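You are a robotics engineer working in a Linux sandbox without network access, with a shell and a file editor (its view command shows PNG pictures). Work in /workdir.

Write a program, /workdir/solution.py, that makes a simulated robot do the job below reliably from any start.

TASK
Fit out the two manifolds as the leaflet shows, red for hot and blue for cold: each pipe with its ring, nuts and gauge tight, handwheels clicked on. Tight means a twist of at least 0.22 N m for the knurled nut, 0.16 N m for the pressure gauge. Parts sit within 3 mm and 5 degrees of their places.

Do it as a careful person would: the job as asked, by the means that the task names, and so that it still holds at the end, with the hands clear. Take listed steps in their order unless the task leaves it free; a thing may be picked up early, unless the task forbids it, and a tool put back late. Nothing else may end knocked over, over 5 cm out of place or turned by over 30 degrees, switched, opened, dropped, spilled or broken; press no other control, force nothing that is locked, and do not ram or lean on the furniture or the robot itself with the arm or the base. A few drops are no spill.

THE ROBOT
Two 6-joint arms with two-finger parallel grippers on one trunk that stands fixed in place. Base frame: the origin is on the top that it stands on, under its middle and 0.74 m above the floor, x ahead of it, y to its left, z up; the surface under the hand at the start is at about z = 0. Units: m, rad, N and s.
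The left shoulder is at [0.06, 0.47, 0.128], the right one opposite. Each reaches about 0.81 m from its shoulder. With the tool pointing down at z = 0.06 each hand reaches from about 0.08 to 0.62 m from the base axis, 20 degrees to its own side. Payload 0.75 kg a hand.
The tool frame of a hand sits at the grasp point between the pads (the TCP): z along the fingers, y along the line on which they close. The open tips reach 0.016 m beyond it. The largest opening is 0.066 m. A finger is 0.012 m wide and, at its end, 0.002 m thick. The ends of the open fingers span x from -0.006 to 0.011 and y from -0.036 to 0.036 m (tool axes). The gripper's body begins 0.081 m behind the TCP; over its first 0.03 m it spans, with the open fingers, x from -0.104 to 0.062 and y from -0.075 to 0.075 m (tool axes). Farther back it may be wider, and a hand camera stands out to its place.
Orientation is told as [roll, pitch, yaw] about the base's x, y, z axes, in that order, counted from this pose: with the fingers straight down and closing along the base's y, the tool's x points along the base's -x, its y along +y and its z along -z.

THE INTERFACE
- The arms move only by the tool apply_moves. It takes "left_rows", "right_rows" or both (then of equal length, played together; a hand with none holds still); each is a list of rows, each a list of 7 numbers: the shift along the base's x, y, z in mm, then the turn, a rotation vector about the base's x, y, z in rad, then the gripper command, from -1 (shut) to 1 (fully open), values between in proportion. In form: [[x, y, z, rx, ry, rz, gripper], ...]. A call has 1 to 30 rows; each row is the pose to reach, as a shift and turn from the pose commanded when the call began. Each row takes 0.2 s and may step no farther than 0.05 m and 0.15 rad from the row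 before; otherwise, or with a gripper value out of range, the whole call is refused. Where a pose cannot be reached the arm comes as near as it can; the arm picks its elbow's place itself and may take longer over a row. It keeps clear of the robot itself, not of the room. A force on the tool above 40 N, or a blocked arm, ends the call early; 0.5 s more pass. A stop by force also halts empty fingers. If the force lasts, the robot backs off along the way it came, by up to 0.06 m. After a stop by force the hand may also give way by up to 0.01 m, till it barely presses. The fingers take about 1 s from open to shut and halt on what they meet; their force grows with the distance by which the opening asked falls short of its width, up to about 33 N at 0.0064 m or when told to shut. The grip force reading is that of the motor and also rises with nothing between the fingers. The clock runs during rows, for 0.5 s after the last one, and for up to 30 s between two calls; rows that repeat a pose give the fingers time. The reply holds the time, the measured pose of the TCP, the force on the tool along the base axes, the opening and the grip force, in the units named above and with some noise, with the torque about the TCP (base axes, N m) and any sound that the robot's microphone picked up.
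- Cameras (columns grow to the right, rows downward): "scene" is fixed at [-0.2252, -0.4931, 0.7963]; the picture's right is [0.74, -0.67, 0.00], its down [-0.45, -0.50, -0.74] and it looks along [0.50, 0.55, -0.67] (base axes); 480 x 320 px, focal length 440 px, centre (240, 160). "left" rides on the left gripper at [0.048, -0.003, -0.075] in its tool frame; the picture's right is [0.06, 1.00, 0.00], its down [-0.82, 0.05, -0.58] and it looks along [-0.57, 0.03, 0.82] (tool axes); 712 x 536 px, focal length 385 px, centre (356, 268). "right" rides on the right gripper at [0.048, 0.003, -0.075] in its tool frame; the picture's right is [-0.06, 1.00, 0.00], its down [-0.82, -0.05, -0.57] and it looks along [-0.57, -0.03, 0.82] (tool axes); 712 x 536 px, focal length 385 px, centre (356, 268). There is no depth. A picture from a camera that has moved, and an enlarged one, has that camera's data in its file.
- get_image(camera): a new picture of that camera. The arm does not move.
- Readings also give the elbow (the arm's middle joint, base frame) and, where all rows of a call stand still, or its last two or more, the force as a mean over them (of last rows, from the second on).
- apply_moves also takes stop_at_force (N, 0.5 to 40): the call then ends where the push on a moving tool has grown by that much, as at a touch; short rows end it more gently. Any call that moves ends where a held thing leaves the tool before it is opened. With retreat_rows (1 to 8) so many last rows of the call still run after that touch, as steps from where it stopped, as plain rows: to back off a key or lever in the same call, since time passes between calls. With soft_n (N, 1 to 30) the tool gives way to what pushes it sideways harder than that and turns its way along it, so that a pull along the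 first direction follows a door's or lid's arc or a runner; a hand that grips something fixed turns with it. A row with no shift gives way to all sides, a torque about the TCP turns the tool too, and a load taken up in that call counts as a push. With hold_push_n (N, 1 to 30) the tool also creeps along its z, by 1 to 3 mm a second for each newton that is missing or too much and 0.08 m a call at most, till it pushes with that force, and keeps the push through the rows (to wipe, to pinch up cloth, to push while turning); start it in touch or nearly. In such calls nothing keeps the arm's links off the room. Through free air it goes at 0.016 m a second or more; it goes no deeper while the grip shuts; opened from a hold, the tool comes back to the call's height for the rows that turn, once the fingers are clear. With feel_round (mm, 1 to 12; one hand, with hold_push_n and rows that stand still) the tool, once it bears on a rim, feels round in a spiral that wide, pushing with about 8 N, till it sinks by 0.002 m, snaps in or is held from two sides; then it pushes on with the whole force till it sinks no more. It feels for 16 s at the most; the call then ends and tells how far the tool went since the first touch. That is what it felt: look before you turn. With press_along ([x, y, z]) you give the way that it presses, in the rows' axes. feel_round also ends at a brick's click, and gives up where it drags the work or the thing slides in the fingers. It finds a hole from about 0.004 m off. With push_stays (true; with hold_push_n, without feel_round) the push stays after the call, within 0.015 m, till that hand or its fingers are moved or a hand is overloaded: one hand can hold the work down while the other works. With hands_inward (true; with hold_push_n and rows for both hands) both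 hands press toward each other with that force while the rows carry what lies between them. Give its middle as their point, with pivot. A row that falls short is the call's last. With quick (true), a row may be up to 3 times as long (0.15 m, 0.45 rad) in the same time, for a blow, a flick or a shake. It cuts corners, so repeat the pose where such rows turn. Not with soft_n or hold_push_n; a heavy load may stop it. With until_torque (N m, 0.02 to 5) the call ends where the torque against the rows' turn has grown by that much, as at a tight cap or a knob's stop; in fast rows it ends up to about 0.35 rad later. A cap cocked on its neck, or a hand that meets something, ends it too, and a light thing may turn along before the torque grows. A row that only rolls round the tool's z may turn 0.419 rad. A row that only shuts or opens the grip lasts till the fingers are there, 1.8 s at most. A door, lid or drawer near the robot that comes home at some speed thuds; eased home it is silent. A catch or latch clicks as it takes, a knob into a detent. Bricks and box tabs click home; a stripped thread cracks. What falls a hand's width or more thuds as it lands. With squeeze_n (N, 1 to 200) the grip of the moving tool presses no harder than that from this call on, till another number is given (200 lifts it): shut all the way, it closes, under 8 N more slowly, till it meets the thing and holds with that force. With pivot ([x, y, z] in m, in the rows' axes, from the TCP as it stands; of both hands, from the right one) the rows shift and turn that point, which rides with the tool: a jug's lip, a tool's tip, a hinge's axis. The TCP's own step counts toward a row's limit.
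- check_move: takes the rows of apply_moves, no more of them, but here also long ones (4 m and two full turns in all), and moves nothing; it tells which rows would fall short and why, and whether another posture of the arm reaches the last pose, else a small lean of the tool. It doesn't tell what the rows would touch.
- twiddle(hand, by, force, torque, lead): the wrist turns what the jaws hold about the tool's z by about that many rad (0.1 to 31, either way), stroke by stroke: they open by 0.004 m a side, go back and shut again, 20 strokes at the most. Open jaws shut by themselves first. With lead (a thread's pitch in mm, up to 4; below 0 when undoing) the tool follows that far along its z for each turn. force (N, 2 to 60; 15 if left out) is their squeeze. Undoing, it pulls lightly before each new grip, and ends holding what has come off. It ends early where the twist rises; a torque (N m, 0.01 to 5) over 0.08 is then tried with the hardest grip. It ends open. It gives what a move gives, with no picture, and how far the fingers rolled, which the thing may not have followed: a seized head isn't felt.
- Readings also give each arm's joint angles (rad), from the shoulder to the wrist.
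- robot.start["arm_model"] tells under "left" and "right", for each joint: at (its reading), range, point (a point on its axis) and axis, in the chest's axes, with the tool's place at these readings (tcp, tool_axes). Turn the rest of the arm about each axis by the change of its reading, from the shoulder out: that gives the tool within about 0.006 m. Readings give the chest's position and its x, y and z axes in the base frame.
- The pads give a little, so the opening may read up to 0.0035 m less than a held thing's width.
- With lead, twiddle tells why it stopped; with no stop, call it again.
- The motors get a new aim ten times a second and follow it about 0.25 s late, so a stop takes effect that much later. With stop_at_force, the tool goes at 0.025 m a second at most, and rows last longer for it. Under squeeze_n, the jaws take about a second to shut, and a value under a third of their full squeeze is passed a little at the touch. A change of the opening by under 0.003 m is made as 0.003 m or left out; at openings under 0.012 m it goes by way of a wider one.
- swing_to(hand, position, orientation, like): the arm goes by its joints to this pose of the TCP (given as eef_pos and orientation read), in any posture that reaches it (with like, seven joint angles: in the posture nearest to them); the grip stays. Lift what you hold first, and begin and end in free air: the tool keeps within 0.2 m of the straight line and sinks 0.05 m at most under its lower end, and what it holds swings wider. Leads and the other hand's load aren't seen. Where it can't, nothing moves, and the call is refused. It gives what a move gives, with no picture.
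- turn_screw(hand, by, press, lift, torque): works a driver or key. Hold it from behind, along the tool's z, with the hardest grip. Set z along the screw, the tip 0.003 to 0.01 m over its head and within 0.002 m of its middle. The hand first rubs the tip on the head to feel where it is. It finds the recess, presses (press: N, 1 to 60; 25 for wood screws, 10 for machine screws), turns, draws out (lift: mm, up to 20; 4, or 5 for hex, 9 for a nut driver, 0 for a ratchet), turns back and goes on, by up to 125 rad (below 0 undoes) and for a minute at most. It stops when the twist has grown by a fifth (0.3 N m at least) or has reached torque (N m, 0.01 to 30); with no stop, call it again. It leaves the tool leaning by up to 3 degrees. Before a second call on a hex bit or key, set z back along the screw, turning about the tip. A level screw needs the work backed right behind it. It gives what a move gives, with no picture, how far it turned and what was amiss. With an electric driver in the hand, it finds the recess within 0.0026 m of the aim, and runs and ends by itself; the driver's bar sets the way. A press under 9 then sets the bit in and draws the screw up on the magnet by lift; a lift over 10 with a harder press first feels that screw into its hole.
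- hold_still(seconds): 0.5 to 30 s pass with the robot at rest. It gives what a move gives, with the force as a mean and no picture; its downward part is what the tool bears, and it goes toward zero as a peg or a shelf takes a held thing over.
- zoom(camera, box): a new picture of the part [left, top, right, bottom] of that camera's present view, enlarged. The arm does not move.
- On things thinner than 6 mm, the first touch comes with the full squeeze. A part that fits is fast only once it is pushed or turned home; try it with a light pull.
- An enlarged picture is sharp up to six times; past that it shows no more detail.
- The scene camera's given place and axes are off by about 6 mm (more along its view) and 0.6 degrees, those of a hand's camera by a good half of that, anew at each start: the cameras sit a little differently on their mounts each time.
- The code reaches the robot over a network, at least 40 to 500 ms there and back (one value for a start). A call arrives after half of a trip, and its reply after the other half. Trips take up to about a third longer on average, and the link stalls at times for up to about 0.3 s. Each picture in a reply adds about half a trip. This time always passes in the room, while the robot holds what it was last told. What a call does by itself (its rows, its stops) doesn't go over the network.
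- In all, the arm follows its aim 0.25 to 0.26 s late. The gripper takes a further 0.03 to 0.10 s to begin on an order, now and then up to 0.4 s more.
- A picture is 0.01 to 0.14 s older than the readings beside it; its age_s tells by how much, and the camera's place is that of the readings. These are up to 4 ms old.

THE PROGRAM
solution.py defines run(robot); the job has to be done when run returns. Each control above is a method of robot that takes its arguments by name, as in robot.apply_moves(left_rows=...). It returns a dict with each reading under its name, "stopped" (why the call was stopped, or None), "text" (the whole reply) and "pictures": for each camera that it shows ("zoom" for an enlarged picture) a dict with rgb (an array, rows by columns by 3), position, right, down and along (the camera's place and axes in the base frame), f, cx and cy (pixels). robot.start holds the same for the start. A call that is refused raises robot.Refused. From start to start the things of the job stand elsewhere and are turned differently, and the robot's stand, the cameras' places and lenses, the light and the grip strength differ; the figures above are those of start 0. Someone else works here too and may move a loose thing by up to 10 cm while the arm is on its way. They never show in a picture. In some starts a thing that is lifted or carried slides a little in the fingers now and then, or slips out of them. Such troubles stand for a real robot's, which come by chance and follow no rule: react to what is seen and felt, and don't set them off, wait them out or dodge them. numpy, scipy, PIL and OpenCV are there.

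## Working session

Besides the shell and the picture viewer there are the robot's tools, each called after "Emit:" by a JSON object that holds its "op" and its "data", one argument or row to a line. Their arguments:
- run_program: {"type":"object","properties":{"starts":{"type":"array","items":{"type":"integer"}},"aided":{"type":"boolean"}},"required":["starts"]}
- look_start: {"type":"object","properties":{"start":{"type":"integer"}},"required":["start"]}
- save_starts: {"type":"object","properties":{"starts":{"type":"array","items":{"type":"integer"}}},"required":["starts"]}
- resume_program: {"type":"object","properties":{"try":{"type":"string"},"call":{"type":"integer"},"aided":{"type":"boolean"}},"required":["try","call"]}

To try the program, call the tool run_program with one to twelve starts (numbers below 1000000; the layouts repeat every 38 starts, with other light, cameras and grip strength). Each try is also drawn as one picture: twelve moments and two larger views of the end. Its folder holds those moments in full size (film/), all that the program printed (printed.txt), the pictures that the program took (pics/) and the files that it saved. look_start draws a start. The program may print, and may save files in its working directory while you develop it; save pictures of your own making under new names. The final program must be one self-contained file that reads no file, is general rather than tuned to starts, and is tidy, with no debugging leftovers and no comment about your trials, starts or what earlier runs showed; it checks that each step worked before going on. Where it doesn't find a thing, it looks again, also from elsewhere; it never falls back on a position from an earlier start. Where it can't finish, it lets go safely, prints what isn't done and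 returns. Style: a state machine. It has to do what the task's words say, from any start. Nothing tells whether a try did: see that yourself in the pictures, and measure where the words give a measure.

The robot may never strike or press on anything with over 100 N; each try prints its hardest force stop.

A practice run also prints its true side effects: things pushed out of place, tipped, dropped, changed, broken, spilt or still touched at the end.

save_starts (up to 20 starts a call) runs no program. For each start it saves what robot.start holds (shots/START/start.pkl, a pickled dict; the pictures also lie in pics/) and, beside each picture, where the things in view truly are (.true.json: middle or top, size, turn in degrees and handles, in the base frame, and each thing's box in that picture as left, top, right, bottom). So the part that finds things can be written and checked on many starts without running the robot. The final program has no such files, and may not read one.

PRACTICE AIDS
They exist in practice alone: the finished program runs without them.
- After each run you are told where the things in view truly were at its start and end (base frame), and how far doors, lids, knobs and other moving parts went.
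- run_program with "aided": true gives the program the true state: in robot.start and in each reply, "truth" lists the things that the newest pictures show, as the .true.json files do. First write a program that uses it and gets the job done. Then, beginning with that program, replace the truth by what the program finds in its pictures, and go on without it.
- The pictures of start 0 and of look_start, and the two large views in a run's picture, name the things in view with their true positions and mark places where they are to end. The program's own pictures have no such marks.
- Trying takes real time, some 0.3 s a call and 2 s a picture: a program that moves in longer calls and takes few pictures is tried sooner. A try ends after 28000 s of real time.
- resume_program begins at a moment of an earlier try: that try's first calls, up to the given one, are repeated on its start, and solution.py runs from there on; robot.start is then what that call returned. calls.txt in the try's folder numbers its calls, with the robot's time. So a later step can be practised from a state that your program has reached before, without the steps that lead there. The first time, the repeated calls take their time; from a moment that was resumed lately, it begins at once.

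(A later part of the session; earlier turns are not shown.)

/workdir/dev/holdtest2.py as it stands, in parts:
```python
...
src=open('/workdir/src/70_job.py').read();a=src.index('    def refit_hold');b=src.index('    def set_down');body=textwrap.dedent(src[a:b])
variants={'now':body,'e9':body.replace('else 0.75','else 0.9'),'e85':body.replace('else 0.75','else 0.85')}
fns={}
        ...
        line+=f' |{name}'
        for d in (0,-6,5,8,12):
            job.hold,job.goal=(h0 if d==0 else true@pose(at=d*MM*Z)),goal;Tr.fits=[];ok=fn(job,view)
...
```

```bash
cd /workdir/dev; sed -i "s/,'e85':body.replace('else 0.75','else 0.85')//; s/for d in (0,-6,5,8,12)/for d in (0,-5,-3,3,5,7)/" holdtest2.py; (timeout 560 sh -c "python holdtest2.py nut '039_start[1567]*' '042_*'; python holdtest2.py gauge '039_start[1567]*' '042_*'" > /tmp/s1.txt 2>&1 &) ; timeout 560 sh -c "python holdtest2.py wheel '039_start[1567]*' '042_*'; python holdtest2.py ring '039_start[167]*' '042_*'" > /tmp/s2.txt 2>&1; sleep 15; cat /tmp/s1.txt; echo; cat /tmp/s2.txt
```

```text
039_start18 203 |now 0.0 0.1 0.0 0.0 0.0 0.0 s0.88 |e9 0.0 0.1 0.0 0.0 0.0 0.0 s0.88
039_start18 269 |now 0.0 0.1 0.1 0.1 0.1 0.1 s0.92 |e9 0.0 0.1 0.1 0.1 0.1 0.1 s0.92
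039_start18 336 |now 0.0 0.0 0.0 0.1 0.2 0.1 s0.89 |e9 0.0 0.1 0.0 0.1 0.2 0.1 s0.88
039_start18 417 |now 0.0 0.0 0.0 0.0 0.0 0.0 s0.85 |e9 0.0 0.1 0.0 0.0 0.0 0.0 s0.86
039_start57 217 |now 0.0 0.0 0.0 0.0 0.1 0.0 s0.92 |e9 0.0 0.0 0.0 0.0 0.1 0.0 s0.92
039_start57 304 |now 0.0 0.1 0.0 0.1 0.0 0.1 s0.82 |e9 0.0 0.2 0.2 0.3 0.2 0.2 s0.84
039_start57 395 |now 0.0 0.1 0.0 0.1 0.1 0.0 s0.83 |e9 0.0 0.1 0.0 0.1 0.1 0.1 s0.83
039_start57 475 |now 0.0 0.0 0.0 0.1 0.1 0.0 s0.92 |e9 0.0 0.0 0.0 0.1 0.1 0.0 s0.92
039_start65 209 |now 0.0 0.0 0.0 0.0 0.0 0.0 s0.91 |e9 0.0 0.0 0.0 0.0 0.0 0.0 s0.91
039_start65 289 |now 0.0 0.1 0.1 0.1 0.1 0.1 s0.87 |e9 0.0 0.1 0.0 0.1 0.1 0.1 s0.87
039_start65 355 |now 0.0 0.0 0.0 0.0 0.0 0.0 s0.99 |e9 0.0 0.0 0.0 0.0 0.0 0.0 s0.99
039_start65 450 |now 0.0 0.0 0.0 0.0 0.0 0.0 s0.73 |e9 0.0 0.0 0.0 0.0 0.0 0.0 s0.73
039_start68 276 |now 0.0 0.1 0.1 0.0 0.0 0.1 s0.92 |e9 0.0 0.1 0.1 0.0 0.0 0.1 s0.92
039_start68 340 |now 0.0 0.1 0.0 0.0 0.0 0.0 s0.81 |e9 0.0 0.1 0.0 0.0 0.0 0.0 s0.81
039_start68 408 |now 0.0 0.0 0.0 0.1 0.1 0.0 s0.89 |e9 0.0 0.0 0.0 0.0 0.1 0.0 s0.89
039_start68 551 |now 0.0 0.1 0.1 0.5 0.1 0.0 s0.94 |e9 0.0 0.1 0.1 0.0 0.0 0.0 s0.94
039_start68 573 |now 0.0 0.2 0.1 0.1 0.1 12.0 s0.74 |e9 0.0 0.2 0.1 0.1 0.1 12.0 s0.74
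039_start76 191 |now 0.0 0.0 0.0 0.0 0.0 0.0 s0.87 |e9 0.0 0.0 0.0 0.0 0.0 0.0 s0.87
039_start76 258 |now 0.0 0.0 0.1 0.1 0.0 0.1 s0.85 |e9 0.0 0.0 0.1 0.1 0.0 0.0 s0.85
039_start76 324 |now 0.0 0.0 0.0 0.0 0.0 0.0 s0.90 |e9 0.0 0.0 0.0 0.0 0.0 0.0 s0.90
039_start76 425 |now 0.0 0.0 0.0 0.0 0.1 0.0 s0.86 |e9 0.0 0.0 0.0 0.0 0.1 0.0 s0.85
039_start77 229 |now 0.0 0.1 0.1 0.0 0.0 0.0 s0.92 |e9 0.0 0.1 0.1 0.0 0.0 0.0 s0.92
039_start77 320 |now 0.0 1.7 1.6 0.1 0.1 1.6 s0.90 |e9 0.0 0.1 0.0 0.1 0.1 0.0 s0.94
039_start77 433 |now 0.0 0.0 0.0 0.0 0.0 0.0 s0.87 |e9 0.0 0.0 0.0 0.0 0.0 0.0 s0.87
039_start77 511 |now 0.0 0.0 0.0 0.0 0.0 0.0 s0.93 |e9 0.0 0.0 0.0 0.0 0.0 0.0 s0.93
042_start98 205 |now 0.0 0.0 0.0 0.0 0.0 0.0 s0.94 |e9 0.0 0.0 0.0 0.0 0.0 0.0 s0.94
042_start98 285 |now 0.0 0.1 0.1 0.0 0.1 0.1 s0.88 |e9 0.0 0.1 0.1 0.0 0.1 0.1 s0.88
042_start98 356 |now 0.0 0.0 0.0 0.0 0.0 0.0 s0.90 |e9 0.0 0.0 0.0 0.0 0.0 0.0 s0.92
042_start98 457 |now 0.0 0.0 0.0 0.0 0.0 0.0 s0.76 |e9 0.0 0.0 0.0 0.0 0.0 0.0 s0.76
042_start99 200 |now 0.0 0.1 0.1 0.0 0.2 0.1 s0.91 |e9 0.0 0.1 0.1 0.0 0.0 0.1 s0.91
042_start99 265 |now 0.0 0.1 0.1 0.0 0.0 0.0 s0.84 |e9 0.0 0.1 0.1 0.0 0.0 0.0 s0.82
042_start99 334 |now 0.0 0.0 0.0 0.0 0.3 0.0 s0.93 |e9 0.0 0.0 0.0 0.0 0.1 0.0 s0.93
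042_start99 401 |now 0.0 0.0 0.0 0.1 0.1 0.0 s0.89 |e9 0.0 0.0 0.0 0.1 0.1 0.0 s0.89
039_start18 530 |now 0.0 0.0 0.0 0.0 0.1 12.4 s0.19 |e9 0.0 0.0 0.0 0.0 0.1 12.4 s0.19
039_start57 625 |now 0.0 0.0 0.0 0.0 0.0 14.5 s0.71 |e9 0.0 0.0 0.0 0.0 0.0 14.5 s0.71
039_start65 568 |now 0.0 0.1 0.1 0.1 0.1 0.1 s0.83 |e9 0.0 0.1 0.1 0.1 0.1 0.1 s0.83
039_start68 705 |now 0.0 0.0 0.1 0.0 0.1 0.1 s0.94 |e9 0.0 0.0 0.1 0.0 0.1 0.1 s0.94
039_start76 558 |now 0.0 0.1 0.1 0.1 0.1 0.1 s0.94 |e9 0.0 0.1 0.1 0.1 0.1 0.1 s0.94
039_start77 642 |now 0.0 0.0 0.0 0.0 0.0 X7.0 s0.23 |e9 0.0 0.1 0.0 0.0 0.0 X7.0 s0.23
042_start98 594 |now 0.0 0.0 0.0 0.0 0.0 0.0 s0.85 |e9 0.0 0.0 0.0 0.0 0.0 0.0 s0.85
042_start99 528 |now 0.0 0.3 0.2 0.1 0.4 0.3 s0.96 |e9 0.0 0.3 0.2 0.1 0.4 0.3 s0.96

039_start18 483 |now 0.0 0.1 0.0 0.2 0.2 0.0 s0.90 |e9 0.0 0.1 0.0 0.2 0.2 0.0 s0.90
039_start18 506 |now 0.0 0.1 0.1 0.1 0.1 0.2 s0.85 |e9 0.0 0.1 0.1 0.1 0.1 0.2 s0.88
039_start57 565 |now 0.0 0.0 0.0 0.0 0.1 0.0 s0.93 |e9 0.0 0.0 0.0 0.0 0.1 0.0 s0.93
039_start57 604 |now 0.0 0.2 0.2 0.2 0.3 0.2 s0.88 |e9 0.5 0.2 0.2 0.2 0.5 0.1 s0.85
039_start65 513 |now 0.0 0.0 0.0 0.1 0.2 0.0 s0.94 |e9 0.0 0.1 0.0 0.0 0.2 0.0 s0.94
039_start65 541 |now 0.0 0.2 0.2 0.1 0.1 0.2 s0.98 |e9 0.0 0.2 0.2 0.1 0.1 0.2 s0.98
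039_start68 651 |now 0.0 0.0 0.0 0.0 0.0 0.0 s0.95 |e9 0.0 0.0 0.0 0.0 0.0 0.0 s0.95
039_start68 675 |now 0.0 0.3 0.0 0.0 0.0 0.0 s0.90 |e9 0.0 0.1 0.0 0.0 0.0 0.1 s0.92
039_start76 491 |now 0.0 0.2 0.1 0.2 0.4 0.2 s0.86 |e9 0.4 0.3 0.1 0.4 0.5 0.4 s0.88
039_start76 519 |now 0.0 0.0 0.1 0.1 0.0 0.1 s0.85 |e9 0.0 0.0 0.0 0.1 0.1 0.1 s0.85
039_start77 590 |now 0.0 0.1 0.1 0.1 0.1 0.1 s0.85 |e9 0.1 0.1 0.1 0.1 0.4 0.1 s0.84
039_start77 620 |now 0.0 0.0 0.0 0.0 0.0 0.1 s0.88 |e9 0.1 0.0 0.0 0.0 0.0 0.1 s0.89
042_start98 544 |now 0.0 0.1 0.1 0.1 0.1 0.0 s0.88 |e9 0.1 0.1 0.1 0.1 0.1 0.1 s0.88
042_start98 571 |now 0.0 0.6 0.5 0.1 0.0 0.3 s0.87 |e9 0.0 0.3 0.3 0.2 0.3 0.3 s0.86
042_start99 463 |now 0.0 0.0 0.0 0.0 0.0 0.0 s0.95 |e9 0.0 0.0 0.0 0.0 0.0 0.0 s0.95
042_start99 502 |now 0.0 0.1 0.2 0.1 0.0 0.1 s0.84 |e9 0.0 0.1 0.2 0.1 0.0 0.1 s0.85
039_start18 120 |now 0.0 0.7 0.4 0.6 1.5 0.3 s0.96 |e9 0.0 0.7 0.4 0.6 1.5 0.3 s0.96
039_start18 139 |now 0.0 5.4 1.0 1.4 4.4 0.2 s0.67 |e9 0.0 5.4 1.0 1.4 4.4 0.2 s0.67
039_start18 157 |now 0.0 0.8 0.3 0.9 2.3 2.9 s0.70 |e9 0.0 0.8 0.3 0.9 2.3 2.9 s0.70
039_start18 181 |now 0.0 0.4 0.6 0.6 1.5 0.2 s0.87 |e9 0.0 0.4 0.6 0.6 1.5 0.2 s0.87
039_start65 121 |now 0.0 0.8 0.4 0.8 1.7 2.8 s0.75 |e9 0.0 0.8 0.4 0.8 1.7 2.8 s0.75
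039_start65 141 |now 0.0 1.1 0.4 0.8 1.6 0.3 s0.81 |e9 0.0 1.1 0.4 0.8 1.6 0.3 s0.81
039_start65 162 |now 0.0 0.6 0.3 0.7 1.3 0.6 s1.00 |e9 0.0 0.6 0.3 0.7 1.3 0.6 s1.00
039_start65 187 |now 0.0 0.8 0.5 0.3 0.7 0.7 s1.00 |e9 0.0 0.8 0.5 0.3 0.7 0.7 s1.00
039_start68 130 |now 0.0 0.3 0.3 0.6 1.2 0.4 s0.96 |e9 0.0 0.3 0.3 0.6 1.2 0.4 s0.96
039_start68 153 |now 0.0 0.6 0.3 0.6 1.2 0.4 s0.96 |e9 0.0 0.6 0.3 0.6 1.2 0.4 s0.96
039_start68 178 |now 0.0 0.7 0.4 0.5 2.0 6.8 s0.68 |e9 0.1 0.7 0.4 0.5 2.0 6.8 s0.68
039_start68 249 |now 0.0 5.3 0.2 0.4 1.4 0.3 s0.91 |e9 0.0 5.3 0.2 0.4 1.4 0.3 s0.91
039_start76 109 |now 0.0 0.5 0.3 0.4 0.9 0.3 s0.98 |e9 0.0 0.5 0.3 0.4 0.9 0.3 s0.98
039_start76 129 |now 0.0 0.9 0.3 1.0 1.6 0.2 s0.84 |e9 0.0 0.9 0.3 1.0 1.6 0.2 s0.84
039_start76 152 |now 0.0 4.3 3.1 0.5 1.0 0.7 s0.78 |e9 0.0 4.3 3.1 0.5 1.0 0.7 s0.78
039_start76 173 |now 0.0 0.6 0.3 0.5 1.0 0.4 s0.91 |e9 0.0 0.6 0.3 0.5 1.0 0.4 s0.91
039_start77 130 |now 0.0 0.8 0.3 0.5 1.2 0.4 s0.98 |e9 0.0 0.8 0.3 0.5 1.2 0.4 s0.98
039_start77 158 |now 0.0 1.9 0.8 0.7 2.2 0.3 s0.77 |e9 0.0 1.9 0.8 0.7 2.2 0.3 s0.77
039_start77 184 |now 0.0 0.7 0.4 0.6 0.2 2.7 s0.67 |e9 0.0 0.7 0.4 0.6 0.2 2.7 s0.67
039_start77 208 |now 0.0 4.8 1.0 0.4 0.8 0.7 s0.88 |e9 0.0 4.8 1.0 0.4 0.8 0.7 s0.88
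042_start98 119 |now 0.0 0.4 0.4 0.7 2.3 2.4 s0.75 |e9 0.0 0.4 0.4 0.7 2.3 2.4 s0.75
042_start98 144 |now 0.0 1.7 0.5 0.9 1.8 0.1 s0.67 |e9 0.0 1.7 0.5 0.9 1.8 0.1 s0.67
042_start98 165 |now 0.0 0.7 0.3 0.5 1.2 0.4 s0.98 |e9 0.0 0.7 0.3 0.5 1.2 0.4 s0.98
042_start98 184 |now 0.0 0.8 0.4 0.5 1.1 0.5 s0.88 |e9 0.0 0.8 0.4 0.5 1.1 0.5 s0.88
042_start99 118 |now 0.0 0.7 0.4 0.7 1.6 0.2 s1.00 |e9 0.0 0.7 0.4 0.7 1.6 0.2 s1.00
042_start99 139 |now 0.0 1.3 0.8 1.1 2.3 0.2 s0.83 |e9 0.0 1.3 0.8 1.1 2.3 0.2 s0.83
042_start99 158 |now 0.0 1.4 0.7 0.5 1.4 1.0 s0.84 |e9 0.0 1.3 0.7 0.5 1.4 1.0 s0.84
042_start99 178 |now 0.0 1.2 0.6 1.1 2.1 0.4 s0.83 |e9 0.0 1.2 0.6 1.1 2.1 0.4 s0.83
```

```bash
cd /workdir; ls; grep -n "enough=" src/*.py
```

```text
build
build.sh
dev
fallback_v11.py
fallback_v4.py
pics
runs
shots
solution.py
src
src_old1
src_old2
src_v1
src_v10
src_v11
src_v2
src_v3
src_v4
src_v5
src_v6
src_v7
src_v8
src_v9
start0
v
src/20_vision.py:212:    def best_fit(self, shape, T, spread, rods=(), enough=0.75):
src/70_job.py:324:            fit = view.best_fit(kind.shape, inverse(mount) @ hold, spread, enough=0.6 if unmoved else 0.75)
```

```bash
cd /workdir; sed -i 's/enough=0.6 if unmoved else 0.75/enough=0.6 if unmoved else 0.9/' src/70_job.py; ./build.sh; awk 'length>120' build/solution.py; wc -l build/solution.py; diff fallback_v11.py build/solution.py; cd dev; timeout 500 python smoke.py 039_start18 120 2>&1 | tail -5
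```

```text
2059 build/solution.py
2059 build/solution.py
653c653
<         self.grip, self.doubt, self.adrift, self.clicked = 1.0, np.zeros(6), True, False
---
>         self.grip, self.doubt, self.adrift, self.clicks = 1.0, np.zeros(6), True, 0
725c725
<         self.clicked |= 'snap' in reply['text']
---
>         self.clicks += 'snap' in reply['text']
1062,1063c1062,1068
<     def floors(self, place, way, but=None):
<         """The heights of all that a part at that place may rest on, lying that way. To lean, it needs a prop."""
---
>     def floors(self, place, kind, way, but=None):
>         """The heights of all that a part at that place may rest on, lying that way.
> 
>         An upright pipe stands in a hole of the rack, not on its top. To lean, a part needs a prop.
>         """
>         if kind in PIPES.values() and way.angle == 0:
>             return (0,)
1193c1198
<                 if area(place) and floor in self.floors(place, way) and self.vacant(place) and not blends:
---
>                 if area(place) and floor in self.floors(place, kind, way) and self.vacant(place) and not blends:
1221c1226
<             for floor in self.floors(part.at, way, part):
---
>             for floor in self.floors(part.at, kind, way, part):
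1532d1536
<         self.mounter.clicked = False
1817c1821
<             fit = view.best_fit(kind.shape, inverse(mount) @ hold, spread, enough=0.6 if unmoved else 0.75)
---
>             fit = view.best_fit(kind.shape, inverse(mount) @ hold, spread, enough=0.6 if unmoved else 0.9)
1856c1860
<         view = self.look()
---
>         view, self.arm.clicks = self.look(), 0
1896c1900
<             if foot < seat.lands + 0.0015 or foot < seat.lands + 0.0028 and foot > before - 0.001:
---
>             if foot < seat.lands + (0.0028 if foot > before - 0.001 else 0.0015) or seat.clicks and arm.clicks:
1912,1915c1916,1917
<         """The state that makes the part fast on its seat, if it still needs one."""
<         if self.seat.clicks and not self.arm.clicked:
<             return self.press
<         return self.screw if self.seat.twist else None
---
>         """The state that makes the part fast on its seat, if it needs one."""
>         return self.press if self.seat.clicks else self.screw if self.seat.twist else None
1966c1968
<         """Presses on the handwheel's hub with shut fingertips until it clicks."""
---
>         """Presses on the handwheel's hub with shut fingertips until it clicks, unless it did so as it was put on."""
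1968c1970
<         top = seat.lands + 2 * seat.kind.half
---
>         top, clicks = seat.lands + 2 * seat.kind.half, arm.clicks
1976c1978
<             if arm.clicked or arm.push > 35:
---
>             if arm.clicks > clicks or arm.push > 35:
1979c1981
<         if not arm.clicked:
---
>         if not arm.clicks:
   miss [-0.3 0.5 0.6] w 0.0207 hold [3.8 -0.0 12.4]
118 t0 CARRY l 
118 t0 AIM l 
   hold 120 share 0.90 shift [-0.3 0.0 -0.7] turn 0.0 T-me [-0.2 -0.4 0.0] tilt 0
   entry [0.4 0.5 0.2] slack [0.1 -0.0 0.1] tilt 0.00 q5 -1.8
```

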